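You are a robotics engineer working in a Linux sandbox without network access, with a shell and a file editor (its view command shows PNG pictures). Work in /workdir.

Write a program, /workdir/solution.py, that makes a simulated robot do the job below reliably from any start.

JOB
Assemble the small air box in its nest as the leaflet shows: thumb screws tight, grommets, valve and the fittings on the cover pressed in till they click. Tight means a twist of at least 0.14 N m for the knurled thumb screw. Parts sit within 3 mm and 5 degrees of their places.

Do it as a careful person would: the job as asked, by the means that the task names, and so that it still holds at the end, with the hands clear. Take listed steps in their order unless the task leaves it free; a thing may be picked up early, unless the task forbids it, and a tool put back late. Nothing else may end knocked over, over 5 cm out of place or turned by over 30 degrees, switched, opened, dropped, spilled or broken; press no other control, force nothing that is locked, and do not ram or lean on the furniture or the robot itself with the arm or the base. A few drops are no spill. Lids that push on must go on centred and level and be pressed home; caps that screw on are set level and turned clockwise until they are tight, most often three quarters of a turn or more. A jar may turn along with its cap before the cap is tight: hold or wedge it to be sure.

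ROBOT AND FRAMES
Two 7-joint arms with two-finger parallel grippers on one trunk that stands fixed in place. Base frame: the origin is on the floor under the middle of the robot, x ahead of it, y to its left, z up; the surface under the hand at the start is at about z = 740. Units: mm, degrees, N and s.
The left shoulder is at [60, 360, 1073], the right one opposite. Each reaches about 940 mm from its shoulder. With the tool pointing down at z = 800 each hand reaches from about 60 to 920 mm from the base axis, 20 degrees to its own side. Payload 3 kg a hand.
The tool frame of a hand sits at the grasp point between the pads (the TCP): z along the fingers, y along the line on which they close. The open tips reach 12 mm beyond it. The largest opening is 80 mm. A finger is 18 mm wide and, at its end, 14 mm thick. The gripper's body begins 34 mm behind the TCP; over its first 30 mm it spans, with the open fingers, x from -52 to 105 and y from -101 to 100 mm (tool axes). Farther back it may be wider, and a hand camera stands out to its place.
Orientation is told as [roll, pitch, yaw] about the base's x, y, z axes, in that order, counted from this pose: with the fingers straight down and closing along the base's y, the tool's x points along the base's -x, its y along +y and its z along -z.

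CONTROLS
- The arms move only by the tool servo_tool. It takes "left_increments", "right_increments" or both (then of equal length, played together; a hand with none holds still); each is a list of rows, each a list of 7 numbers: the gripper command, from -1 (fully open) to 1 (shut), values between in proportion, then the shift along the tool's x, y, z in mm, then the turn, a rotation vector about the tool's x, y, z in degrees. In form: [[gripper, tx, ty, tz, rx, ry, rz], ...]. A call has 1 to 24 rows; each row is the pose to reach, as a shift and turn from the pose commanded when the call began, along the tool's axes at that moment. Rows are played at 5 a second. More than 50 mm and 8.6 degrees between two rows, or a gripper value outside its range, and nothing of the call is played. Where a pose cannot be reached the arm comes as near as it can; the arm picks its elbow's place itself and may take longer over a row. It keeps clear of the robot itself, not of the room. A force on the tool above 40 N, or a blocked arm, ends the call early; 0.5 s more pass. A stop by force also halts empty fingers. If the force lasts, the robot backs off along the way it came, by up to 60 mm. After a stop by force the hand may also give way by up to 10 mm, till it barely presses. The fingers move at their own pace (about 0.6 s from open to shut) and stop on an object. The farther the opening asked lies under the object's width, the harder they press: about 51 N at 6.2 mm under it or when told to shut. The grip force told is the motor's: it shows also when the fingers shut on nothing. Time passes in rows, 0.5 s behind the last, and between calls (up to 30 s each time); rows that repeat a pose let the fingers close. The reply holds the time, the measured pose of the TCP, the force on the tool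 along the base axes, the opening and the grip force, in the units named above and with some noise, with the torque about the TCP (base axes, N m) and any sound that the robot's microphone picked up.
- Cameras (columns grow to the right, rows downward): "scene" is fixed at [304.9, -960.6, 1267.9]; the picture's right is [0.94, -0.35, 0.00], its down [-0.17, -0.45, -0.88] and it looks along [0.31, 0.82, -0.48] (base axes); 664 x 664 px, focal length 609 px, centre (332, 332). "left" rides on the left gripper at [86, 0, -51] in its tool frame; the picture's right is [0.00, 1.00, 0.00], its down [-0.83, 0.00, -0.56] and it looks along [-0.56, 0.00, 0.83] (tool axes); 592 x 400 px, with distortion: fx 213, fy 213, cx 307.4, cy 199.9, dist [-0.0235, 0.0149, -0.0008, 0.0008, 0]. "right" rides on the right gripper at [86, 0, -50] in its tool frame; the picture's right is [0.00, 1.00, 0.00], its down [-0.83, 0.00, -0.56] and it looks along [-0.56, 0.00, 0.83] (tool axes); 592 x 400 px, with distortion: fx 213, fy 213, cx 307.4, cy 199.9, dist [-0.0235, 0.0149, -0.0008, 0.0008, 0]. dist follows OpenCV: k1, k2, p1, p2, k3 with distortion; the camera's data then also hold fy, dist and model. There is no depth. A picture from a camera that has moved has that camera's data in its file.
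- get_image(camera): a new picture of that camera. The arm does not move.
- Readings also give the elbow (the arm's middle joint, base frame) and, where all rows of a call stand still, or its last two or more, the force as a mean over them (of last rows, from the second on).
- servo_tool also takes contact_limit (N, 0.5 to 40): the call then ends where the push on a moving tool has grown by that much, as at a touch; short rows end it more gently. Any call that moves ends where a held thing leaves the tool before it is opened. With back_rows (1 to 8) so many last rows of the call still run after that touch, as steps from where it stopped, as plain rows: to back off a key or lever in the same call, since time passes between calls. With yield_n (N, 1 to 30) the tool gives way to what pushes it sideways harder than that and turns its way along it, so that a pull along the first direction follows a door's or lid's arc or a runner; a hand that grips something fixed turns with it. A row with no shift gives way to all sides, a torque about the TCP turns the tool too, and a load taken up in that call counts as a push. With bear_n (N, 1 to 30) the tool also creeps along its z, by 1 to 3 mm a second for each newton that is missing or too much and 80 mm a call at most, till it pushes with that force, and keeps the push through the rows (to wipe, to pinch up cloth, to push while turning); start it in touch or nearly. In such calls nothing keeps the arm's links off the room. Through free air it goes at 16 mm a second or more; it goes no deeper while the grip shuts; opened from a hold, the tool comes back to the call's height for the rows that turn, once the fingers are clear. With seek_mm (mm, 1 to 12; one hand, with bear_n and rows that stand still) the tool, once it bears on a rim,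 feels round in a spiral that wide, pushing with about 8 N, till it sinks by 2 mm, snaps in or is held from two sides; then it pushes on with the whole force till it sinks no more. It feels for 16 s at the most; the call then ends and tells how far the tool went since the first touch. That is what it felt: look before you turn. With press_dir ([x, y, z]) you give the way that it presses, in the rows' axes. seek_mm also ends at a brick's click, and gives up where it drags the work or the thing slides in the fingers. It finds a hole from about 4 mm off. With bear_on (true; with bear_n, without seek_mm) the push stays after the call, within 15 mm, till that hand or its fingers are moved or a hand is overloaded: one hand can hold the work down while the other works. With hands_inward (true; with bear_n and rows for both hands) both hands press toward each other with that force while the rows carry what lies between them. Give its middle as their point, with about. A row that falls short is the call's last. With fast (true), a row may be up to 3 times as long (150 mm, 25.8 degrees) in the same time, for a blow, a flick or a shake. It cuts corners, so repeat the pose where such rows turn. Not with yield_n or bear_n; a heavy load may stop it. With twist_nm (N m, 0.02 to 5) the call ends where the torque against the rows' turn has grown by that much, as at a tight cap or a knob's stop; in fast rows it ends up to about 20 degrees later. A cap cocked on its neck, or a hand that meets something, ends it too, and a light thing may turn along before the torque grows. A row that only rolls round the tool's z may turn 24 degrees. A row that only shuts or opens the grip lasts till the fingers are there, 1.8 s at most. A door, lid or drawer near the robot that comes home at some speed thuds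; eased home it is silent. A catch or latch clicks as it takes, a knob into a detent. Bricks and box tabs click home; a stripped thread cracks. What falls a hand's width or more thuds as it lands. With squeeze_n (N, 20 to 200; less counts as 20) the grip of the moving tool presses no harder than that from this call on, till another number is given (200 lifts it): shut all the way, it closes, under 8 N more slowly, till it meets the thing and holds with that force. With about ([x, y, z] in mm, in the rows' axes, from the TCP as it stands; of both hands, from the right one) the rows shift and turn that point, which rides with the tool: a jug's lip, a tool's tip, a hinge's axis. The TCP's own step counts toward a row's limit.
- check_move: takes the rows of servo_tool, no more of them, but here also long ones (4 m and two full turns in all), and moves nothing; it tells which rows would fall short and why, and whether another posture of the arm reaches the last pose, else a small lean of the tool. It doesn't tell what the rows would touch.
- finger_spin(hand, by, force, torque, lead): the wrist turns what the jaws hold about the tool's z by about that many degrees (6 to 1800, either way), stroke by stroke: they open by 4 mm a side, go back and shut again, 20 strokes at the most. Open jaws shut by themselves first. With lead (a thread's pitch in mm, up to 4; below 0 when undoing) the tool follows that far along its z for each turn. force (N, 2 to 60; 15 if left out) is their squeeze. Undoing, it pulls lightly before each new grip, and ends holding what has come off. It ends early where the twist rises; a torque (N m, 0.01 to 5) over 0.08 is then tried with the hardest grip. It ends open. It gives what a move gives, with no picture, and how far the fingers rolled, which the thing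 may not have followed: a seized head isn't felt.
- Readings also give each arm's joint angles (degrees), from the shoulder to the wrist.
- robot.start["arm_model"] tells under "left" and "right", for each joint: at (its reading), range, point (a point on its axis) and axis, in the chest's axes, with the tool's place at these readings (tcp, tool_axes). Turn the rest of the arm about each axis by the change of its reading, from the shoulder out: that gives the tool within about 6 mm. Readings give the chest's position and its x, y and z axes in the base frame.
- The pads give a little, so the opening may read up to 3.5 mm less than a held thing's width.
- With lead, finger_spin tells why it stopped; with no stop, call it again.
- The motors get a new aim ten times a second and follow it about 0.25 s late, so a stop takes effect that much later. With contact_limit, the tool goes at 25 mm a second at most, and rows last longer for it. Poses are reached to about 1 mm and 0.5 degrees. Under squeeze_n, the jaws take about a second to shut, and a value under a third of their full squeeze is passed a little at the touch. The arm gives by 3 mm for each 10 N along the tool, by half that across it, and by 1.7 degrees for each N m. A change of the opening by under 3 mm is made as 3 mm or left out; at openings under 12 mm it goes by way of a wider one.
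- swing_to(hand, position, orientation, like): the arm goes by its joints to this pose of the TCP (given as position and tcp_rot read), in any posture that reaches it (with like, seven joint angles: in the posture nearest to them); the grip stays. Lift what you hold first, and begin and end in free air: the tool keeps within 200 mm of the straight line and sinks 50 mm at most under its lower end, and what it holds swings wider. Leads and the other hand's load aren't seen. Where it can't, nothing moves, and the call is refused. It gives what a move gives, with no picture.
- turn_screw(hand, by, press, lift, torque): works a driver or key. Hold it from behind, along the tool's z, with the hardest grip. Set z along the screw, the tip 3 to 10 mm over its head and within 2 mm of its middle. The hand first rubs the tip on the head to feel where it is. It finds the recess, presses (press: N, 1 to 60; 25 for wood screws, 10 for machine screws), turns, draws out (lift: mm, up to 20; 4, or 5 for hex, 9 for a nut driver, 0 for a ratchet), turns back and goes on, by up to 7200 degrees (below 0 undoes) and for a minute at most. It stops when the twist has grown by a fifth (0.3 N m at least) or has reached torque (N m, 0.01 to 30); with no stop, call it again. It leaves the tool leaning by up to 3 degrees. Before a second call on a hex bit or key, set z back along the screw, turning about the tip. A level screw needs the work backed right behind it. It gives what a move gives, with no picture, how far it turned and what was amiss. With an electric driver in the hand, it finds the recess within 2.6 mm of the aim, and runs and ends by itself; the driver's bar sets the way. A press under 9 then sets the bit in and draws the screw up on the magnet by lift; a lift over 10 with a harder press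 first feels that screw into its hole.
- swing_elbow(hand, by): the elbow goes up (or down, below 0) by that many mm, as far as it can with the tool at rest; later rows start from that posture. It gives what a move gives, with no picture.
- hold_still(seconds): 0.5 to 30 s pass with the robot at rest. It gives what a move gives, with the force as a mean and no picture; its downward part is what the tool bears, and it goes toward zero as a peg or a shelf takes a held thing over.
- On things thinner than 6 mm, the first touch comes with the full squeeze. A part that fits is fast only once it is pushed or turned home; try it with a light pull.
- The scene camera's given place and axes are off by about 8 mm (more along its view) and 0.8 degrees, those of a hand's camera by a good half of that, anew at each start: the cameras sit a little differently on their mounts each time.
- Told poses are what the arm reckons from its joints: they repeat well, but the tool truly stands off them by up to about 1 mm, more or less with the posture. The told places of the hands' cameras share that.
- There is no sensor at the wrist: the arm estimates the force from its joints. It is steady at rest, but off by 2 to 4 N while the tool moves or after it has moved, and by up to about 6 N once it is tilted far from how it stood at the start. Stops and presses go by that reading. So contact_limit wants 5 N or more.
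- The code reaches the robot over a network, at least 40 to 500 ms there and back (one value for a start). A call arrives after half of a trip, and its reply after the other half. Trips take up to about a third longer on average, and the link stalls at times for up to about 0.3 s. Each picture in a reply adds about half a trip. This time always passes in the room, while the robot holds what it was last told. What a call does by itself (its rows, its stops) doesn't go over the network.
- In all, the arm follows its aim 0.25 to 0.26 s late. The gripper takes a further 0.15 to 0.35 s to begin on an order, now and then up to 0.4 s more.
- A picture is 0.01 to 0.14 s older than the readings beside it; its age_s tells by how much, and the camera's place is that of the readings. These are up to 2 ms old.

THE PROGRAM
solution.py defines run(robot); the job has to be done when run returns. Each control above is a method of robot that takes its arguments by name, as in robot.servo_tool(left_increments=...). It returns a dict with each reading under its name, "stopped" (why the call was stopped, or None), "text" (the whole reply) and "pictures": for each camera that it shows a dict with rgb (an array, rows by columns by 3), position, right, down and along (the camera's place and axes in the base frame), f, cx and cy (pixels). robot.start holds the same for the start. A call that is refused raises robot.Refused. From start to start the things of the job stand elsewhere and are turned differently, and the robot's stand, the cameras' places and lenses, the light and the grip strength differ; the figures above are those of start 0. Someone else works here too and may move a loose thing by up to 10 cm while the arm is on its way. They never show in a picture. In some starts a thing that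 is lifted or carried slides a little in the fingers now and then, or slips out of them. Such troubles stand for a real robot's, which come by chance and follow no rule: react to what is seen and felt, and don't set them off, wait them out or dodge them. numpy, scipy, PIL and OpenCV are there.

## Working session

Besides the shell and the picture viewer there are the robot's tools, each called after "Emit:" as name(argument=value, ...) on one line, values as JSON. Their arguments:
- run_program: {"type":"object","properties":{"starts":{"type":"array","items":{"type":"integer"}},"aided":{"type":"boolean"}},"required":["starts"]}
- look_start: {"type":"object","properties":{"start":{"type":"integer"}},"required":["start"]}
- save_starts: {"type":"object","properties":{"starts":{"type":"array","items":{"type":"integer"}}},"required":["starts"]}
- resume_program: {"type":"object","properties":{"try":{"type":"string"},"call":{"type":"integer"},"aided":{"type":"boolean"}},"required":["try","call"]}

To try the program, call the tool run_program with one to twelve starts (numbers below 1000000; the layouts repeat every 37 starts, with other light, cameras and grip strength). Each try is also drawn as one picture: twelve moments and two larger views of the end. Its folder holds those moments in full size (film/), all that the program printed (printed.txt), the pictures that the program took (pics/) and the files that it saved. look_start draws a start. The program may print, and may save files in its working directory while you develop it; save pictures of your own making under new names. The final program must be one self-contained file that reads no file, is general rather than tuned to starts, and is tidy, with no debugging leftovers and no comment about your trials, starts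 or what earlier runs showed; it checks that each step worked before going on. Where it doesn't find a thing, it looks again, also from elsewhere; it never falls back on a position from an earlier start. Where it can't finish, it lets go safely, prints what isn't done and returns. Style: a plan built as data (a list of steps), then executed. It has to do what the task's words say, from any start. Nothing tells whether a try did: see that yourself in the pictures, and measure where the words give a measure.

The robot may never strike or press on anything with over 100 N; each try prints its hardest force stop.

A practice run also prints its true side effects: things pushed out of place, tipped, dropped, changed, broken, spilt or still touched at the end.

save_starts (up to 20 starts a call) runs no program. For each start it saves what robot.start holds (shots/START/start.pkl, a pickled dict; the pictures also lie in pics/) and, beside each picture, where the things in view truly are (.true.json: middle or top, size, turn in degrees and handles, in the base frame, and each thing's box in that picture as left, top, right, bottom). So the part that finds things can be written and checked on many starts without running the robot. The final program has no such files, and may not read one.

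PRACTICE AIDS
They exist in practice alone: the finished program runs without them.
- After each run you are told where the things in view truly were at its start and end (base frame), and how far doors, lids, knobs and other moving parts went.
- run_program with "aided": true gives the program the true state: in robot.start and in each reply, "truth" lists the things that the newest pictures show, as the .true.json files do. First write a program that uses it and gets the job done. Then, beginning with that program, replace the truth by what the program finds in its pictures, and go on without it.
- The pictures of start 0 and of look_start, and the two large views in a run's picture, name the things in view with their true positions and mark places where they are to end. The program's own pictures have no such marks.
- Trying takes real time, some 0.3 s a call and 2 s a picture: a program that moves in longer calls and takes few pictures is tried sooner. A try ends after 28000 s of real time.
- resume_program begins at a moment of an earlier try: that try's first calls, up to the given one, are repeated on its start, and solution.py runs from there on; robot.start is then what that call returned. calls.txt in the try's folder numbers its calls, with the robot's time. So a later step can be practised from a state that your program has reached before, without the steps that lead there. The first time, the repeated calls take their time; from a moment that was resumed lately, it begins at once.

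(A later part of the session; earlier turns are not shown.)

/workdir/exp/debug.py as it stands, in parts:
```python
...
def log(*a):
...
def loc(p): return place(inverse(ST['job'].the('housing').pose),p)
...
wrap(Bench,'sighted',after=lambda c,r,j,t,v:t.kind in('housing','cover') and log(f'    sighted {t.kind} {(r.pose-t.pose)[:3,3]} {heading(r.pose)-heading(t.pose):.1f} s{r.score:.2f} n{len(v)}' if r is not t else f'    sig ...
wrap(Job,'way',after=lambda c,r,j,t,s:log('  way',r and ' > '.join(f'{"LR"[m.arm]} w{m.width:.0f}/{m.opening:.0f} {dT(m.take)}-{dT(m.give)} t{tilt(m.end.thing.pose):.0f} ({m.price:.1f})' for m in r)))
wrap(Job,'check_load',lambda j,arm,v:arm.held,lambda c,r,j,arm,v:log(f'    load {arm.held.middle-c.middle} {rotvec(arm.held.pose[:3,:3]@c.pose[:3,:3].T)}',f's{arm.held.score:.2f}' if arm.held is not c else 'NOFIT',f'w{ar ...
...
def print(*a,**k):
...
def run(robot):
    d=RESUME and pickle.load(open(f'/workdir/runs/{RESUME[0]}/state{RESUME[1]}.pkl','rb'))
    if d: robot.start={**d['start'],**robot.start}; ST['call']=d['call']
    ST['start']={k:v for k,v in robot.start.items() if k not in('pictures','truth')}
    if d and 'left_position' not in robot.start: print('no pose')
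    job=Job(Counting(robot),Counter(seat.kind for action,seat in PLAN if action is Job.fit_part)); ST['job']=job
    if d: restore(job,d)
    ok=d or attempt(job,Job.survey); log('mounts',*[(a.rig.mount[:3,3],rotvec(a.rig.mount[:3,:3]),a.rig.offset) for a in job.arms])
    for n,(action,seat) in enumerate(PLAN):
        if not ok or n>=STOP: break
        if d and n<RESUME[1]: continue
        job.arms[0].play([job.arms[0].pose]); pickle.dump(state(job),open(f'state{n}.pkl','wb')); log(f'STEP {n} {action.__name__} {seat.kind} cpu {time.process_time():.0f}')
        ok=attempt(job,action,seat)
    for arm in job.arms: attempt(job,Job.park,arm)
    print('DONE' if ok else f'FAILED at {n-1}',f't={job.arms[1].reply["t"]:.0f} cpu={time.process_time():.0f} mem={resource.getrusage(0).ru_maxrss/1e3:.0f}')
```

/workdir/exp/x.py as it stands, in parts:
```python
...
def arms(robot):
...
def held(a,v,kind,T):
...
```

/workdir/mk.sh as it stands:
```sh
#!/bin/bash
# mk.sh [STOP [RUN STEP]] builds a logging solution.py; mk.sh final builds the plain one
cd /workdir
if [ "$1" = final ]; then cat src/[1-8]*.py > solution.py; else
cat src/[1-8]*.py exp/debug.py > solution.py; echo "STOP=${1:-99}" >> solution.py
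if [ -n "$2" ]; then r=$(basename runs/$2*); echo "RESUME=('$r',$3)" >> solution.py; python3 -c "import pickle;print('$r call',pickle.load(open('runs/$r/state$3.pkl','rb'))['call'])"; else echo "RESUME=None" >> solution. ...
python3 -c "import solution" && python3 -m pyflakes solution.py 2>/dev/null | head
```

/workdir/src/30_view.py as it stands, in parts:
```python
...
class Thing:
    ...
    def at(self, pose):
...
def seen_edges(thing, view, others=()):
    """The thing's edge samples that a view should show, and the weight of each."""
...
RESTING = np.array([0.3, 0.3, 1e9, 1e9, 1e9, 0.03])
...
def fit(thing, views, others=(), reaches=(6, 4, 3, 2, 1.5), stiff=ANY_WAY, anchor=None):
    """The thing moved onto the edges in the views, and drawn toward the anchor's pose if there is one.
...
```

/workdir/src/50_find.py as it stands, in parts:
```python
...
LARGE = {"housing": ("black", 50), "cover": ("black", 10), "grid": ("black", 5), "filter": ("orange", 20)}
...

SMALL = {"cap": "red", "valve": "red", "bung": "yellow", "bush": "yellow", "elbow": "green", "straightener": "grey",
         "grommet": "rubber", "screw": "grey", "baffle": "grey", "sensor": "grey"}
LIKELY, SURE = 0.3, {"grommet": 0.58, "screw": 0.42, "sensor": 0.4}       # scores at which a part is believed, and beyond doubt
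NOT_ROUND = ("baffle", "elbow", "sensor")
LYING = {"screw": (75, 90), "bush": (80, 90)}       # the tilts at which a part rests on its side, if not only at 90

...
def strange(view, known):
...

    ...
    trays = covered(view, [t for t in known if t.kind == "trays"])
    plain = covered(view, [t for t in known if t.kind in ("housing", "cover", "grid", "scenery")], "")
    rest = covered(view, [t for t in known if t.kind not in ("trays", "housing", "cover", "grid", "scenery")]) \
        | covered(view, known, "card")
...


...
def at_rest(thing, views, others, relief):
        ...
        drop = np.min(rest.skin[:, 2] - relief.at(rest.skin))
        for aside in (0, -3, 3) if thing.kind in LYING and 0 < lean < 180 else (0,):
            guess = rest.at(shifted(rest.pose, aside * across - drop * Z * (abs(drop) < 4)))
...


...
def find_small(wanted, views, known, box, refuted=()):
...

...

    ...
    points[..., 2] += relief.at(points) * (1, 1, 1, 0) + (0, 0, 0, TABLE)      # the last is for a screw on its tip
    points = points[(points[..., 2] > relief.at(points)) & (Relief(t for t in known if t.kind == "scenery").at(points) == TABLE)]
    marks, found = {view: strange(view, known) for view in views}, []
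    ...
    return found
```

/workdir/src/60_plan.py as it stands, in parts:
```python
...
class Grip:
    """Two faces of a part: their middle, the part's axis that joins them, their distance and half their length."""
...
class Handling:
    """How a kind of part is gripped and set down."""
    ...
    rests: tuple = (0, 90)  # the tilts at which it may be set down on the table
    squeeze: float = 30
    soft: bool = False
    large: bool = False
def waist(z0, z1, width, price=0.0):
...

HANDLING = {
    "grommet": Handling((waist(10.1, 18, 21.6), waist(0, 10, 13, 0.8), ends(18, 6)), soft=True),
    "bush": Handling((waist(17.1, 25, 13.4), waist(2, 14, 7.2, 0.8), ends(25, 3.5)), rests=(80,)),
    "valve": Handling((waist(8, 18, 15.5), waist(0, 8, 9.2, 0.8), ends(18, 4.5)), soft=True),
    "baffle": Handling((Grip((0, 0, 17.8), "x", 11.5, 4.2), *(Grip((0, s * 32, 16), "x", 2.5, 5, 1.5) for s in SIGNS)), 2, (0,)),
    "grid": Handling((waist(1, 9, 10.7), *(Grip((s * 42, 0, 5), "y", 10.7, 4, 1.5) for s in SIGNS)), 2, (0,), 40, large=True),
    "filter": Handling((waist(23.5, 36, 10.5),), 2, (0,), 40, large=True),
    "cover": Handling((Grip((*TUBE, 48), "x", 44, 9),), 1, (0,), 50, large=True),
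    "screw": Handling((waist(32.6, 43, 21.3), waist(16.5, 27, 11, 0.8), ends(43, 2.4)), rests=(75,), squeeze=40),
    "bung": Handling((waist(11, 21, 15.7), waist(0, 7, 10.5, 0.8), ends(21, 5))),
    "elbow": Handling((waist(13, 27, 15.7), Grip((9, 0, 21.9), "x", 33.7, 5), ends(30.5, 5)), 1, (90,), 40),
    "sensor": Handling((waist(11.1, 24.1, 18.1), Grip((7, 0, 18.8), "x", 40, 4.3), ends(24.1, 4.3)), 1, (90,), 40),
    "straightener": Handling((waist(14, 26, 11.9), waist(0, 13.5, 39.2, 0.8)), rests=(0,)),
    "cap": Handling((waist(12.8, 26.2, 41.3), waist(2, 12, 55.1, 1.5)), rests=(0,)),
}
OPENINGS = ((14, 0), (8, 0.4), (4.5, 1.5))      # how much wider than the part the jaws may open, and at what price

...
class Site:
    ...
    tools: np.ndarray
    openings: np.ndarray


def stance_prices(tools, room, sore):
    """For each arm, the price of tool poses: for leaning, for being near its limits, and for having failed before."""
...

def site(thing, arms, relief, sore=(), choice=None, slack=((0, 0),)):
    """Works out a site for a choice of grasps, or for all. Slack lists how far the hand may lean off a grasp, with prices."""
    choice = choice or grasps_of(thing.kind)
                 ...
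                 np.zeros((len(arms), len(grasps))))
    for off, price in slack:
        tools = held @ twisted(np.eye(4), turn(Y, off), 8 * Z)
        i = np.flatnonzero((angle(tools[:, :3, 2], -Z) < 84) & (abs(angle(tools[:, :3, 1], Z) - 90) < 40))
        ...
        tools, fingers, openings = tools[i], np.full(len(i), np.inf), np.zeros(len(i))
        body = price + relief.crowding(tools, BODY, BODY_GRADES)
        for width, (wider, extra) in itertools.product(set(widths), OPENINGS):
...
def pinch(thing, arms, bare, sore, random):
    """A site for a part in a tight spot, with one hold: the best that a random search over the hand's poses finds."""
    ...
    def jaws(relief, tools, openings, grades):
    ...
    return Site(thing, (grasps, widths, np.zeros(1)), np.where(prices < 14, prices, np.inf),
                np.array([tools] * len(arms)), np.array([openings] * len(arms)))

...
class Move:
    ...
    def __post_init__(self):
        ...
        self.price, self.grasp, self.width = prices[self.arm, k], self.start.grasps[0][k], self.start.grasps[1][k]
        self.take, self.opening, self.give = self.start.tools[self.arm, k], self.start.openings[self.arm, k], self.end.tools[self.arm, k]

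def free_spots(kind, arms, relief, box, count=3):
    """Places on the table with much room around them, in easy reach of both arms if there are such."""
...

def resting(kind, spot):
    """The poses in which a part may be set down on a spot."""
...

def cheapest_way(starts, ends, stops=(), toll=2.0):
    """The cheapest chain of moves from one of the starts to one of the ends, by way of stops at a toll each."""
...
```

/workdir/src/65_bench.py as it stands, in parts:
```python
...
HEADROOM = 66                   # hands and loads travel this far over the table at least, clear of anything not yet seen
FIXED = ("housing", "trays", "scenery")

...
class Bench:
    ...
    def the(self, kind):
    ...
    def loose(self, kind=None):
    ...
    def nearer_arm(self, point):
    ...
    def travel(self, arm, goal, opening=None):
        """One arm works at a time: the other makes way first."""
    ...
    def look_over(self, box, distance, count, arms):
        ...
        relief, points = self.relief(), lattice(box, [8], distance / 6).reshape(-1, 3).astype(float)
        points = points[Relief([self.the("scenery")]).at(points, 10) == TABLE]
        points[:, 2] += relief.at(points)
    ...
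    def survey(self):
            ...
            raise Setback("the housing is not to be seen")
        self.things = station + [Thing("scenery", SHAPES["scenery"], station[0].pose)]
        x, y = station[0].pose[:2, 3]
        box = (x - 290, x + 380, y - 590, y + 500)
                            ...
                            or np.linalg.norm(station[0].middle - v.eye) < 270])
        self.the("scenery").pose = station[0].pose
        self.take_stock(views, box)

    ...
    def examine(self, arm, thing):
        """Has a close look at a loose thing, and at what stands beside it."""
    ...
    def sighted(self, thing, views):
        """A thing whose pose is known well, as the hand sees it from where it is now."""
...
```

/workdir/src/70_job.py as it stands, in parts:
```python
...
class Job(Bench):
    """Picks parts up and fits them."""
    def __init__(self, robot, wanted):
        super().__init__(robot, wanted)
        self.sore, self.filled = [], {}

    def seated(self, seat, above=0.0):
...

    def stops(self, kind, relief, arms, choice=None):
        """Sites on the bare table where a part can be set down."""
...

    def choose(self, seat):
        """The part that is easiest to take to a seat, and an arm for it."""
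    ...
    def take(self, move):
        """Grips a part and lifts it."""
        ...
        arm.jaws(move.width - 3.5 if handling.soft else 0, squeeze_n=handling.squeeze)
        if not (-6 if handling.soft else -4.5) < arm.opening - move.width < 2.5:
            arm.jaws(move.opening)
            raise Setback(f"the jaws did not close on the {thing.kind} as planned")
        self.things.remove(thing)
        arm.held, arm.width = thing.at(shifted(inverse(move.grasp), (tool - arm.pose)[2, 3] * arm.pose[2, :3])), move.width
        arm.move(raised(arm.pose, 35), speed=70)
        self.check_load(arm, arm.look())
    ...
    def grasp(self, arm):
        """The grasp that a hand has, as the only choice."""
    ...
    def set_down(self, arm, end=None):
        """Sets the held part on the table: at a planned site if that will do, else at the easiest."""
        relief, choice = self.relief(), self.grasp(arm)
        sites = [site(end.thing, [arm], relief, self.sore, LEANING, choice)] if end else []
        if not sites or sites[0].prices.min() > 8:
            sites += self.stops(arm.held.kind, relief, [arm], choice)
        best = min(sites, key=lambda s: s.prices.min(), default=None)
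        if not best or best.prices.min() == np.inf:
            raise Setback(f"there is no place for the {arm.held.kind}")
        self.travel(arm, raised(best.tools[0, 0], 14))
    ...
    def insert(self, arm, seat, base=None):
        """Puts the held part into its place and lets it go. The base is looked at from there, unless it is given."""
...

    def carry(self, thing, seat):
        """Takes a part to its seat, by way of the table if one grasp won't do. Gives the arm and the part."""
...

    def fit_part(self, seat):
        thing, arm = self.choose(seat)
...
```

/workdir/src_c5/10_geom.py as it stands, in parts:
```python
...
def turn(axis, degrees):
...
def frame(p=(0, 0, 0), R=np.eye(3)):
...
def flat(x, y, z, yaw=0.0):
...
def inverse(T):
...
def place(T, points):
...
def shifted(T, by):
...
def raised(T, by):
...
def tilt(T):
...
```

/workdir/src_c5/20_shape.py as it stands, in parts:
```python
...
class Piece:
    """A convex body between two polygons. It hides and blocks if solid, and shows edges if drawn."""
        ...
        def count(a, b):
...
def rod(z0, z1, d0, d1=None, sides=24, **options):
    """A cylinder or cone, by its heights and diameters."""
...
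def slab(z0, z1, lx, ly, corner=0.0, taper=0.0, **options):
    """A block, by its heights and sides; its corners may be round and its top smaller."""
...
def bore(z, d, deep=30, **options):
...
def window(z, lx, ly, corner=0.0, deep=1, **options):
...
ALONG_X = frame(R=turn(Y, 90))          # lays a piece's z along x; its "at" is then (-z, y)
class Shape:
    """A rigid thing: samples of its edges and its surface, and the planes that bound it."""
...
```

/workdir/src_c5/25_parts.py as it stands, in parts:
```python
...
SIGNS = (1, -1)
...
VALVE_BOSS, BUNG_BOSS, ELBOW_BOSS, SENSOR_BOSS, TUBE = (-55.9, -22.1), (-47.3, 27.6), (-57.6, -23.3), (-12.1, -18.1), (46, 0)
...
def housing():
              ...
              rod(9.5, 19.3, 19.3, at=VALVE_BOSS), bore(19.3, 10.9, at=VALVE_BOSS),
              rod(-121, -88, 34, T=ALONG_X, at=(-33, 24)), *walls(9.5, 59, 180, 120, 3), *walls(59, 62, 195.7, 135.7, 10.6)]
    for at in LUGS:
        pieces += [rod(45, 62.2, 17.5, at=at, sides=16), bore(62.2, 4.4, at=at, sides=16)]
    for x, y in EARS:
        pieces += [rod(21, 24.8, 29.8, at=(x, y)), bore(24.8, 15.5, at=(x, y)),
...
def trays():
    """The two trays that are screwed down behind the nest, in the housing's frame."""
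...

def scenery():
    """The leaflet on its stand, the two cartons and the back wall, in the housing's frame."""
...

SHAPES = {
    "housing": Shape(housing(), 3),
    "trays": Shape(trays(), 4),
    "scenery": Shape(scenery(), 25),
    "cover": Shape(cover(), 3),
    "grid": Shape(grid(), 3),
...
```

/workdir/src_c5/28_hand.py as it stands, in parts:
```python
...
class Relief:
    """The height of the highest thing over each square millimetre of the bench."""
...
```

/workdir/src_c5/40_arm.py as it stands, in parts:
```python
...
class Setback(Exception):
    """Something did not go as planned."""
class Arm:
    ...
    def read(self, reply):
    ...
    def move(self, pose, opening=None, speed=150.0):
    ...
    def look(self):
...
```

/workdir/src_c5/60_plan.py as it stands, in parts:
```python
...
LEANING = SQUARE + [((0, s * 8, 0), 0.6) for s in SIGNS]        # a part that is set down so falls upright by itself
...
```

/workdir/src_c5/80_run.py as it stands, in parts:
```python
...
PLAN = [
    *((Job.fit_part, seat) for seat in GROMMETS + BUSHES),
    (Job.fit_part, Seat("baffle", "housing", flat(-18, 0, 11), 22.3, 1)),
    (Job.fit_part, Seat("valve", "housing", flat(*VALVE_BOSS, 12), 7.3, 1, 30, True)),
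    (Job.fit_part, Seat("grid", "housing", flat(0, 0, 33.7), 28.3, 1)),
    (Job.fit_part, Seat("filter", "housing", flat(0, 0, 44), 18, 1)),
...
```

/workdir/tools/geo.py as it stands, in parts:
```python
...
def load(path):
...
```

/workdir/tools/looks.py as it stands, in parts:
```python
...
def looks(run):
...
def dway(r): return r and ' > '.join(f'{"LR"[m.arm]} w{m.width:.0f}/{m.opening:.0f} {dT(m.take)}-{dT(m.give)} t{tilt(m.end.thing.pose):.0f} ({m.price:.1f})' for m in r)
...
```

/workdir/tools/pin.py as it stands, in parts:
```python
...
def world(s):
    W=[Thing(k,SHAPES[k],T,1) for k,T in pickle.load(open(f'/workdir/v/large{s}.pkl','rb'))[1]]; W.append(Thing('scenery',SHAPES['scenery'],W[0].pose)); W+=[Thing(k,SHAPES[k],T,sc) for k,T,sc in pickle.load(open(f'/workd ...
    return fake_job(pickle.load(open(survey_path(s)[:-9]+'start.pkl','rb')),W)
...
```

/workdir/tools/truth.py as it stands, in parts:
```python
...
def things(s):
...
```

View /workdir/v/b.png

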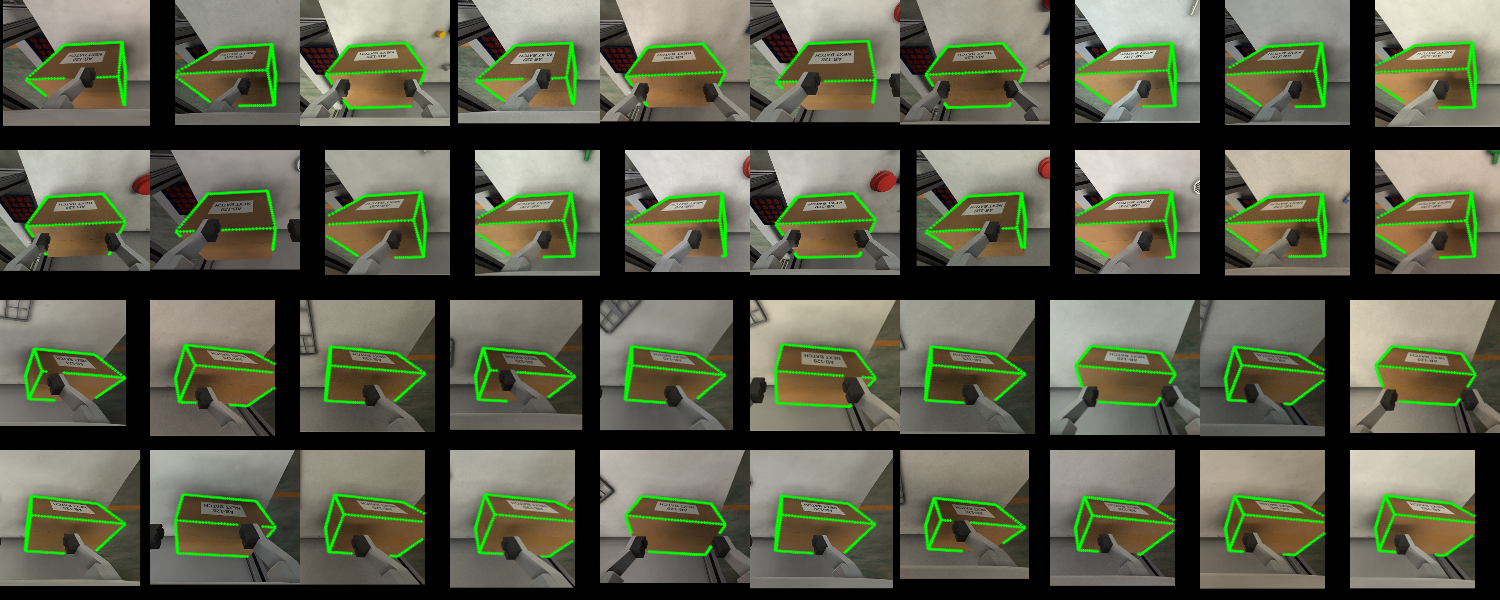

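```bash
cd /workdir && python3 - <<'EOF'
def sub(f,a,b,n=1):
    s=open(f).read(); assert s.count(a)>=1,(f,a); open(f,'w').write(s.replace(a,b) if n==0 else s.replace(a,b,n))
def cut(f,a,b,new):
    s=open(f).read(); i=s.index(a); j=s.index(b,i) if b else len(s); open(f,'w').write(s[:i]+new+s[j:])
f='src/25_parts.py'
cut(f,"def scenery():","SHAPES = {",'''def leaflet():
    """The leaflet on its stand, with some of its printed lines."""
    def strip(y0, y1, z):
        return np.array([(210, y1, z), (-210, y1, z), (-210, y0, z), (210, y0, z)])

    sheet = frame((0, 0, 5.3), turn(X, 60))
    return [Piece(strip(-2.5, 200, 0), strip(149, 153, 262.5), drawn=False), window(0, 420, 297, at=(0, 148.5), T=sheet),
            window(0, 402, 87, at=(0, 51.5), T=sheet), window(0, 160.8, 87, at=(-40.2, 51.5), T=sheet)]


def room():
    """The back wall and the two cartons at it, in the housing's frame."""
    return [slab(0, 500, 1500, 20, at=(0, 447)), slab(0, 119, 142, 180, T=flat(610.3, 321.5, 0, 93.7), colour="card"),
            slab(0, 85, 130, 200, T=flat(-601.2, 330.8, 0, 83), colour="card")]


''')
sub(f,'''    "scenery": Shape(scenery(), 25),\n''','''    "leaflet": Shape(leaflet(), 10),\n    "room": Shape(room(), 25),\n''')
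sub(f,'''        pieces += [rod(45, 62.2, 17.5, at=at, sides=16), bore(62.2, 4.4, at=at, sides=16)]
''','''        pieces += [rod(45, 62.2, 17.5, at=at, sides=16), bore(62.2, 4.4, at=at, sides=16),
                   slab(7.7, 24, 30, 10, at=np.sign(at) * (62, 65.5), drawn=False)]
''')
sub(f,"rod(-121, -88, 34, T=ALONG_X, at=(-33, 24)), *walls","rod(-121, -88, 34, T=ALONG_X, at=(-33, 24)), slab(7.7, 22, 10, 20, at=(-96, -5), drawn=False),\n              *walls")
f='src/50_find.py'
sub(f,'''SMALL = {"cap"''','''def find_leaflet(views, station):
    """The leaflet, which stands behind the trays."""
    guess = Thing("leaflet", SHAPES["leaflet"], station @ flat(0, 240, 0))
    near = [v for v in views if np.linalg.norm(v.eye - place(guess.pose, 40 * Z)) < 330]
    near = sorted(near, key=lambda v: -len(seen_edges(guess, v)[0]))[:6]
    return max((fit(guess.at(guess.pose @ flat(x, y, 0)), near, (), (8, 6, 4, 3, 2, 1.5), RESTING)
                for x in range(-28, 29, 7) for y in range(-12, 13, 6)), key=lambda t: t.score)


SCENERY = ("leaflet", "room")
SMALL = {"cap"''')
sub(f,'''if t.kind in ("housing", "cover", "grid", "scenery")], "")''','''if t.kind in ("housing", "cover", "grid", *SCENERY)], "")''')
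sub(f,'''not in ("trays", "housing", "cover", "grid", "scenery")])''','''not in ("trays", "housing", "cover", "grid", *SCENERY)])''')
sub(f,'''if t.kind == "scenery")''','''if t.kind in SCENERY)''')
sub(f,'''LYING = {"screw": (75, 90), "bush": (80, 90)} ''','''LYING = {"screw": (75, 90), "bush": (80, 90), "grommet": (67, 90), "bung": (62, 98)} ''')
sub(f,"for aside in (0, -3, 3) if thing.kind in LYING and 0 < lean < 180 else (0,):","for aside in (0, -3, 3) if thing.kind in (\"screw\", \"bush\") and 0 < lean < 180 else (0,):")
f='src/60_plan.py'
sub(f,"""    squeeze: float = 30
""","""    rights: float = 8       # how far off such a tilt it may be let go
    squeeze: float = 30
""")
cut(f,'HANDLING = {','OPENINGS =','''HANDLING = {
    "grommet": Handling((waist(10.1, 18, 21.6), waist(0, 10, 13, 0.8), ends(18, 6)), rests=(0, 90, 180), rights=16, soft=True),
    "bush": Handling((waist(17.1, 25, 13.4), waist(2, 14, 7.2, 0.8), ends(25, 3.5)), rests=(80,), rights=16),
    "valve": Handling((waist(8, 18, 15.5), waist(0, 8, 9.2, 0.8), ends(18, 4.5)), rests=(0, 90, 180), soft=True),
    "baffle": Handling((Grip((0, 0, 17.8), "x", 11.5, 4.2), *(Grip((0, s * 32, 16), "x", 2.5, 5, 1.5) for s in SIGNS)), 2, (0,), 0),
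    "grid": Handling((waist(1, 9, 10.7), *(Grip((s * 42, 0, 5), "y", 10.7, 4, 1.5) for s in SIGNS)), 2, (0,), 0, 40, large=True),
    "filter": Handling((waist(23.5, 36, 10.5),), 2, (0,), 0, 40, large=True),
    "cover": Handling((Grip((*TUBE, 48), "x", 44, 9),), 1, (0,), 0, 50, large=True),
    "screw": Handling((waist(32.6, 43, 21.3), waist(16.5, 27, 11, 0.8), ends(43, 2.4)), rests=(75,), rights=16, squeeze=40),
    "bung": Handling((waist(11, 21, 15.7), waist(0, 7, 10.5, 0.8), ends(21, 5)), rests=(0, 98, 180)),
    "elbow": Handling((waist(13, 27, 15.7), Grip((9, 0, 21.9), "x", 33.7, 5), ends(30.5, 5)), 1, (90,), squeeze=40),
    "sensor": Handling((waist(11.1, 24.1, 18.1), Grip((7, 0, 18.8), "x", 40, 4.3), ends(24.1, 4.3)), 1, (90,), squeeze=40),
    "straightener": Handling((waist(14, 26, 11.9), waist(0, 13.5, 39.2, 0.8)), rests=(0,)),
    "cap": Handling((waist(12.8, 26.2, 41.3), waist(2, 12, 55.1, 1.5)), rests=(0,)),
}
''')
sub(f,"""    openings: np.ndarray

""","""    openings: np.ndarray
    pinched: bool = False   # the hold is not on two faces, so the part may turn in it

""")
sub(f,'''choice=None, slack=((0, 0),)):
    """Works out a site for a choice of grasps, or for all. Slack lists how far the hand may lean off a grasp, with prices."""''',
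'''choice=None, slack=0, price=0.0):
    """Works out a site for a choice of grasps, or for all. The hand may lean off a grasp by up to the slack."""''')
sub(f,"    for off, price in slack:\n","    for off in range(-slack, slack + 1, 8):\n")
sub(f,"body = price + relief.crowding","body = price + abs(off) / 11 + relief.crowding")
sub(f,"np.array([openings] * len(arms)))","np.array([openings] * len(arms)), True)")
sub(f,"        self.take, self.opening, self.give","        self.effort = self.start.prices[self.arm, k] + self.start.grasps[2][k]\n        self.take, self.opening, self.give")
cut(f,"def resting(","def cheapest_way",'''def resting(kind, spot, as_it_is=None):
    """The poses in which a part may be set down on a spot, with prices. It may also be let go as it is turned, a little above."""
    shape, handling = SHAPES[kind], HANDLING[kind]
    ways = [(turn(X, side * lean), 0) for lean in handling.rests for side in SIGNS[:1 + (handling.symmetry == 1 and lean > 0)]]
    for lying, drop in ways + [(as_it_is, drop) for drop in (1, 6, 12) if as_it_is is not None]:
        for yaw in [0] if handling.symmetry > 2 and abs(lying[2, 2]) > 0.9999 else range(0, 360, 30):
            R = turn(Z, yaw) @ lying
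            pose = frame(spot - R @ shape.middle * (1, 1, 0) + Z * (drop - np.min(shape.skin @ R[2])), R)
            yield Thing(kind, shape, pose), 2 * bool(drop) + drop / 3


''')
f='src/65_bench.py'
sub(f,'FIXED = ("housing", "trays", "scenery")','FIXED = ("housing", "trays", *SCENERY)')
sub(f,'Relief([self.the("scenery")])','Relief(t for t in self.things if t.kind in SCENERY)')
sub(f,'''        self.things = station + [Thing("scenery", SHAPES["scenery"], station[0].pose)]
''','''        self.things = station + [Thing("room", SHAPES["room"], station[0].pose)] \\
            + [Thing("leaflet", SHAPES["leaflet"], station[0].pose @ flat(x, 230, 0)) for x in (-28, 28)]
''')
sub(f,'''        self.the("scenery").pose = station[0].pose
''','''        self.the("room").pose, leaflet = station[0].pose, find_leaflet(views, station[0].pose)
        if leaflet.score > LIKELY:      # or else all the space in which it may stand is kept clear of
            self.things[3:] = [leaflet]
''')
f='src/70_job.py'
sub(f,"self.sore, self.filled = [], {}","self.sore, self.filled, self.random = [], {}, np.random.default_rng(0)")
cut(f,"    def stops(self","    def choose(self",'''    def stops(self, kind, arms, choice=None, as_it_is=None):
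        """Sites on the bare table where a part can be set down."""
        (x, y), relief = self.the("housing").pose[:2, 3], self.relief()
        return [site(thing, arms, relief, self.sore, choice, HANDLING[kind].rights, price)
                for spot in free_spots(kind, self.arms, relief, (x - 240, x + 100, y - 450, y + 450), 2)
                for thing, price in resting(kind, spot, as_it_is)]

    def way(self, thing, seat):
        """The moves that take a part to its seat. Without a seat, or from a tight spot, the one that takes it into the open."""
        relief = self.relief()
        start = [site(thing, self.arms, relief, self.sore)]
        ends = [site(self.seated(seat, seat.let_go), self.arms, relief, self.sore)] if seat else self.stops(thing.kind, self.arms)
        way = cheapest_way(start, ends)
        if seat and not (way and way[0].price < 5):
            way = cheapest_way(start, ends, self.stops(thing.kind, self.arms))
        effort = way[0].effort if way else np.inf
        if effort > 5.5 and not HANDLING[thing.kind].large:
            tight = pinch(thing, self.arms, self.relief(thing), self.sore, self.random)
            if tight.prices.min() + 2.5 < effort:
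                return cheapest_way([tight], self.stops(thing.kind, self.arms, tight.grasps, thing.pose[:3, :3])) or way
        return way

''')
sub(f,"""        if not (-6 if handling.soft else -4.5) < arm.opening - move.width < 2.5:
            arm.jaws(move.opening)
            raise Setback(f"the jaws did not close on the {thing.kind} as planned")
        self.things.remove(thing)
        arm.held, arm.width = thing.at(shifted(inverse(move.grasp), (tool - arm.pose)[2, 3] * arm.pose[2, :3])), move.width
""","""        as_planned = (-6 if handling.soft else -4.5) < arm.opening - move.width < 2.5
        if not (as_planned or move.start.pinched and arm.opening > 3):
            arm.jaws(move.opening)
            raise Setback(f"the jaws did not close on the {thing.kind} as planned")
        self.things.remove(thing)
        arm.held = thing.at(shifted(inverse(move.grasp), (tool - arm.pose)[2, 3] * arm.pose[2, :3]))
        arm.width = move.width if as_planned else arm.opening + 1
""")
sub(f,"""        relief, choice = self.relief(), self.grasp(arm)
        sites = [site(end.thing, [arm], relief, self.sore, LEANING, choice)] if end else []
        if not sites or sites[0].prices.min() > 8:
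            sites += self.stops(arm.held.kind, relief, [arm], choice)
""","""        kind, choice = arm.held.kind, self.grasp(arm)
        sites = [site(end.thing, [arm], self.relief(), self.sore, choice, HANDLING[kind].rights)] if end else []
        if not sites or sites[0].prices.min() > 8:
            sites += self.stops(kind, [arm], choice, (arm.pose @ arm.held.pose)[:3, :3])
""")
sub(f,'raise Setback(f"there is no place for the {arm.held.kind}")','raise Setback(f"there is no place for the {kind}")')
cut(f,"    def carry(self","    def fit_part(self",'''    def make_room(self, thing):
        """Sets aside the nearest loose thing that may be in the way of the hand."""
        def distance(other):
            return np.linalg.norm(other.skin - thing.middle, axis=1).min()

        for other in sorted((t for t in self.loose() if t is not thing and distance(t) < 110), key=distance):
            if self.way(other, None):
                self.examine(self.nearer_arm(other.middle), other)
                self.carry(other, None)
                return

    def carry(self, thing, seat):
        """Takes a part to its seat, by way of the table if one grasp won't do. Gives the arm and the part."""
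        for _ in range(6):
            way = self.way(thing, seat)
            if not way:
                if seat:
                    self.make_room(thing)
                raise Setback(f"there was no way to grip the {thing.kind}")
            arm = self.arms[way[0].arm]
            if seat and len(way) == 1 and not way[0].start.pinched:
                base = None
                if seat.kind in LARGE:      # it will hide its base, so that is looked at first
                    self.travel(arm, raised(way[0].give, 60), 80)
                    base = self.sighted(self.the(seat.base), [arm.look()])
                return arm, self.insert(self.take(way[0]), seat, base)
            thing = self.set_down(self.take(way[0]), way[0].end)
            self.examine(self.arms[way[len(way) > 1].arm], thing)
            if not seat:
                return arm, thing
        raise Setback(f"the {thing.kind} does not come to lie as needed")

''')
sub('tools/pin.py',"W.append(Thing('scenery',SHAPES['scenery'],W[0].pose));","W+=[Thing('room',SHAPES['room'],W[0].pose),Thing('leaflet',SHAPES['leaflet'],pickle.load(open(f'/workdir/v/leaf{s}.pkl','rb')))];")
sub('tools/looks.py','''f'{"LR"[m.arm]} w''','''f'{"LR"[m.arm]}{"*"*m.start.pinched} w''')
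sub('tools/looks.py',"({m.price:.1f})","({m.effort:.1f}/{m.price:.1f})")
sub('exp/debug.py','''f'{"LR"[m.arm]} w''','''f'{"LR"[m.arm]}{"*"*m.start.pinched} w''')
sub('exp/debug.py',"({m.price:.1f})","({m.effort:.1f}/{m.price:.1f})")
sub('exp/debug.py',"log('mounts',","log('leaflet',[(loc(t.pose[:3,3]),round(t.score,2)) for t in job.things if t.kind=='leaflet']); log('mounts',")
EOF
cat > tools/plan.py <<'EOF'
from pin import *
for s in map(int,sys.argv[1:]):
    j=world(s); t0=time.process_time(); out=[]; H=j.things[0].pose
    j.search=lambda k:1/0
    for action,seat in PLAN:
        if action is not Job.fit_part: continue
        if not j.loose(seat.kind): out.append('none '+seat.kind); continue
        t,arm=j.choose(seat); tag=f'{seat.kind[:4]} {place(inverse(H),t.middle).round()} t{tilt(t.pose):.0f}: '; show=False
        for n in range(3):
            way=j.way(t,seat); tag+=str(dway(way))+' ;; '
            show|=not way or len(way)>2 or max(m.price for m in way)>6 or way[0].start.pinched
            if not way or not way[0].start.pinched: break
            t.pose=way[0].end.thing.pose
        if show: out.append(tag)
        t.pose=j.seated(seat).pose; j.fitted.append(t)
    print(s,'%.0fs'%(time.process_time()-t0),' | '.join(out),flush=True)
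EOF
time bash tools/all.sh tools/plan.py
```

```text
0 31s grom [158. 208. 18.] t30: R* w23/36 d24y-30-u7y29 t30 (1.5/3.9) ;; R w22/36 u22y91-d8y90 t0 (0.3/0.3) ;; | scre [ 37. 105. 11.] t90: R* w45/56 d18y-180-d10y180 t90 (2.5/4.9) ;; L w21/35 u45y-100-d45y-105 t0 (0.7/1.3) ;; 
1 30s scre [297. 328. 8.] t75: R* w23/35 u38y-147-u34y-49 t75 (1.8/2.2) ;; R w21/35 u30y-90-d45y135 t0 (0.4/1.0) ;; | bung [-123. 104. 10.] t90: L* w21/31 d21y-176-d10y169 t98 (1.7/1.7) ;; R w16/30 u53y150-d45y165 t0 (2.6/3.2) ;; 
2 23s baff [276. 344. 11.] t0: R* w13/28 u57y-142-u57y105 t0 (3.2/4.1) ;; R w12/26 d0y90-u0y-0 t0 (0.1/0.1) ;; 
3 29s grid [-332. 266. 4.] t0: None ;; | scre [-159. 193. 8.] t75: L* w21/33 d22r22y-13-d6y-151 t75 (3.5/3.5) ;; R w21/35 d30y-150-u45y120 t0 (0.4/1.0) ;; | scre [269. 294. 8.] t75: R* w31/41 u43y-145-u40y31 t75 (3.5/4.6) ;; R w21/35 d30y90-u45y-90 t0 (0.4/1.0) ;; | bung [156. 184. 10.] t0: R* w16/26 u17r9y94-u17r9y93 t0 (4.1/4.4) ;; L w16/30 d0y-135-u0y-105 t0 (0.2/0.2) ;; 
4 42s valv [-371. 83. 8.] t90: L* w18/30 d3y-142-d3y-180 t90 (3.2/3.2) ;; L w16/30 d30y90-u52y-150 t0 (1.3/2.8) > L w16/30 u8y-45-u8y-45 t0 (0.6/1.9) ;; | elbo [336. 241. 8.] t90: R* w41/55 d2y-4-d2y-154 t90 (0.8/3.1) ;; L w34/48 u7r7y-15-d0y-60 t90 (0.3/0.3) > L w34/48 d29y120-u52y-0 t0 (1.2/2.4) ;; 
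5 37s grom [158. 194. 11.] t11: R* w22/32 u33y115-u24r6y51 t0 (5.4/5.7) ;; L w22/36 d0y120-u0y-90 t0 (0.1/0.1) ;; | baff [331. 314. 11.] t0: R* w40/57 d31r9y33-d31r9y-146 t0 (3.9/4.8) ;; L w12/26 d0y-90-d0y0 t0 (0.1/0.1) ;; | valv [-317. 108. 11.] t146: L w16/30 u41y-72-d15y120 t90 (0.7/0.8) > R w16/30 u44y120-d29y-120 t0 (1.7/2.6) > L w16/30 u8y-45-u8y-45 t0 (0.6/1.9) ;; | scre [229. 225. 8.] t75: R* w11/25 d10r6y17-d9r6y-148 t75 (2.1/2.7) ;; R w21/35 u38y120-d38y120 t0 (0.6/1.0) ;; 
6 29s scre [242. 266. 8.] t75: R* w31/44 d28y60-d31y85 t75 (3.0/3.8) ;; R w21/35 d30y150-u45y135 t0 (0.4/1.0) ;; 
7 45s grom [-46. 84. 13.] t164: R w13/27 d16y155-u0y150 t180 (4.0/4.0) > L w22/36 u44y-60-d30y120 t90 (3.4/3.7) > R w22/36 u45y120-d45y90 t0 (0.8/1.9) ;; | valv [155. 141. 9.] t162: R* w10/23 u15r7y92-u12r10y167 t180 (2.8/3.0) ;; L w9/23 d30y135-u52y-150 t90 (2.5/5.0) > L w16/30 d29y-150-u44y30 t0 (1.3/2.6) > L w16/30 d8y135-d7y135 t0 (0.6/1.9) ;; | scre [-156. 184. 11.] t90: L* w11/24 d12r8y-104-d9r7y153 t75 (1.8/2.5) ;; L w21/35 d30y-120-u45y30 t0 (0.4/1.0) ;; 
8 20s valv [-320. 221. 8.] t90: L w16/24 d15r15y-20-d0y120 t90 (5.2/5.2) > L w16/30 d29y120-u44y-90 t0 (1.3/2.6) > L w16/30 u8y-60-u7y-45 t0 (0.6/1.9) ;; | sens [261. 249. 9.] t90: R* w41/51 d26y41-d26y83 t90 (1.6/1.8) ;; R w40/54 u52y120-d37y90 t0 (1.7/2.5) ;; 
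9 30s valv [-294. 38. 8.] t90: L* w15/22 d9r9y-171-d4y121 t90 (2.5/2.5) ;; L w16/30 d30y120-u52y-150 t0 (1.1/2.6) > L w16/30 d8y135-d8y135 t0 (0.6/1.9) ;; 
10 16s scre [273. 243. 8.] t75: R* w24/37 u1y178-d6y59 t75 (0.8/0.8) ;; L w21/35 u30y30-d45y-60 t0 (0.4/1.0) ;; 
11 32s scre [-124. 106. 8.] t75: L* w11/23 u13r8y7-u10r8y-58 t75 (2.6/3.2) ;; L w21/35 u30y30-d45y-120 t0 (0.4/1.0) ;; 
12 19s scre [-161. 186. 8.] t75: L* w24/33 d9r8y-62-d9r7y143 t75 (2.0/2.1) ;; R w21/35 d30y180-u45y150 t0 (0.4/1.0) ;; 
13 28s scre [-157. 195. 8.] t75: L* w24/38 d18r14y38-d20y6 t75 (2.0/2.2) ;; R w21/35 d30y150-u45y-75 t0 (0.4/1.0) ;; | bung [154. 200. 10.] t0: R* w16/24 u38r6y118-u38r6y119 t0 (5.4/5.9) ;; L w16/30 d0y-105-u0y165 t0 (0.2/0.2) ;; | sens [241. 244. 9.] t90: R* w9/22 d6y-3-d6y179 t90 (1.4/1.4) ;; R w40/54 u52y-90-d37y90 t0 (1.7/2.1) ;; 
14 19s 
15 24s valv [-302. 237. 8.] t90: L* w20/31 u4y-1-u5y-68 t90 (1.8/1.9) ;; L w16/30 d30y-150-u52y-150 t0 (1.1/2.6) > L w16/30 u8y-120-u8y-45 t0 (0.6/2.9) ;; 
16 32s baff [271. 315. 11.] t0: R* w76/80 u47y-144-u47y173 t0 (5.6/6.8) ;; R w12/26 d0y90-u0y-0 t0 (0.1/0.1) ;; | valv [-345. 88. 8.] t90: L w16/30 u8y-172-u7y-60 t90 (0.2/0.2) > L w16/30 d29y120-u44y-90 t0 (1.3/2.6) > L w16/30 u8y-15-u7y-45 t0 (1.0/1.9) ;; | scre [157. 126. 11.] t90: R* w22/32 d15y177-d30y93 t75 (1.4/1.7) ;; L w21/35 d30y-90-u45y-120 t0 (0.4/1.0) ;; | scre [-96. 107. 8.] t75: L* w12/25 u28r7y-12-u16r10y8 t75 (4.1/4.9) ;; R w21/35 d30y90-u45y-105 t0 (0.4/1.0) ;; 
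17 11s 
18 23s sens [42. 67. 36.] t51: None ;; 
19 27s scre [-158. 195. 8.] t75: L* w24/36 d13r8y-71-d16y177 t75 (1.6/1.7) ;; L w21/35 d30y-150-u45y-120 t0 (0.4/1.0) ;; | none sensor
20 35s bush [158. 123. 6.] t80: R* w8/20 u35r7y-95-d4y-138 t80 (5.1/5.1) ;; R w13/27 u35y120-d45y75 t0 (0.6/1.2) ;; | sens [156. 205. 12.] t0: R* w14/28 d13y-1-d13y149 t0 (0.8/3.2) ;; R w40/54 u0y60-d0y90 t0 (0.1/0.1) ;; 
21 26s scre [-155. 192. 8.] t75: L* w21/31 d23r23y-12-d8r6y146 t75 (4.7/4.8) ;; R w21/35 d22y150-u52y135 t0 (0.3/1.1) ;; 
22 19s 
23 20s scre [157. 121. 9.] t75: L* w23/35 d19y180-d18y139 t75 (1.0/1.1) ;; R w21/35 u45y120-d30y-0 t0 (0.8/1.0) ;; 
24 21s 
25 20s elbo [340. 330. 8.] t90: R* w40/52 u23y-174-u23y-84 t90 (1.0/3.5) ;; L w34/48 u7r7y-106-d0y-60 t90 (0.3/0.3) > L w34/48 d29y120-u53y-0 t0 (1.2/2.4) ;; 
26 21s 
27 35s scre [-160. 147. 8.] t75: L* w23/34 d8y-57-u5y-39 t75 (2.0/2.1) ;; L w21/35 u45y-180-d30y135 t0 (0.8/1.0) ;; | scre [158. 203. 7.] t75: R* w22/33 d10y-0-d10y-8 t75 (1.4/1.5) ;; L w21/35 u30y-0-d45y-60 t0 (0.4/1.0) ;; 
28 18s bush [ 18. 104. 5.] t80: R* w14/25 u13y-0-u7y85 t80 (3.5/4.3) ;; R w13/27 u35y-90-d45y75 t0 (0.6/1.2) ;; 
29 19s 
30 15s valv [-334. 209. 9.] t180: L w9/23 d30y45-u52y-150 t90 (2.5/5.0) > L w16/30 d29y-150-u44y-90 t0 (1.3/2.6) > L w16/30 u8y-15-u8y-45 t0 (0.6/1.9) ;; 
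31 48s valv [-234. 133. 9.] t84: L* w18/30 d1y-88-d9y0 t90 (1.9/2.0) ;; R w16/30 d30y90-u52y-75 t0 (1.2/2.7) > L w16/30 d8y-165-d7y135 t0 (0.6/1.9) ;; | scre [ 75. 101. 11.] t90: R* w45/60 u24r9y-1-d11y-2 t90 (2.5/4.9) ;; L w21/35 u45y81-d45y-75 t0 (0.7/1.4) ;; | elbo [429. 309. 7.] t42: R* w17/30 u34r20y-162-u34r20y18 t42 (2.5/6.0) ;; L w16/30 d29r29y-143-u30y-90 t0 (4.0/4.3) ;; 
32 25s scre [257. 325. 11.] t90: R* w45/59 d34y55-d16y53 t90 (1.2/3.6) ;; L w21/35 u38y130-d52y-75 t0 (0.9/1.7) ;; 
33 31s baff [293. 280. 11.] t0: R* w14/27 u20r15y132-u20r15y84 t0 (2.6/3.2) ;; R w12/26 d0y90-u0y0 t0 (0.1/0.1) ;; | elbo [378. 299. 7.] t91: R* w35/47 u28y-172-u24r6y-74 t90 (2.2/3.1) ;; L w34/48 d0y120-d0y-60 t90 (0.1/0.1) > L w34/48 d29y120-u53y0 t0 (1.2/2.4) ;; 
34 22s elbo [257. 303. 8.] t90: R* w27/39 u49y-135-u49y45 t90 (2.9/6.0) ;; R w34/48 d9r9y170-d0y120 t90 (0.4/0.4) > L w34/48 d29y120-u53y0 t0 (1.2/2.4) ;; | none cap
35 19s bung [156. 198. 10.] t0: R* w16/26 d26y-46-d26y175 t0 (5.2/5.5) ;; L w16/30 d0y-15-u0y-60 t0 (0.2/0.2) ;; | sens [295. 312. 9.] t90: R* w31/42 u42y-134-u41y137 t90 (2.4/3.5) ;; R w40/54 u52y-90-d38y90 t0 (1.7/2.1) ;; 
36 31s scre [242. 329. 11.] t90: R* w45/59 d32r6y72-d30r6y133 t90 (1.9/4.6) ;; L w21/35 u38y58-d52y-60 t0 (0.6/1.4) ;; | cap [411. 214. 14.] t180: R* w55/69 u1y-62-u1y152 t180 (0.8/3.1) ;; R* w55/69 u1y4-u1y38 t180 (0.8/3.5) ;; L* w55/69 d2y3-d2y172 t180 (0.8/3.1) ;; 
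real	8m39.394s
user	16m15.933s
sys	0m0.783s
```

```bash
cd /workdir && ./mk.sh && free -m
```

```text
               total        used        free      shared  buff/cache   available
Mem:            3984         341        3483          13         385        3642
Swap:              0           0           0
```

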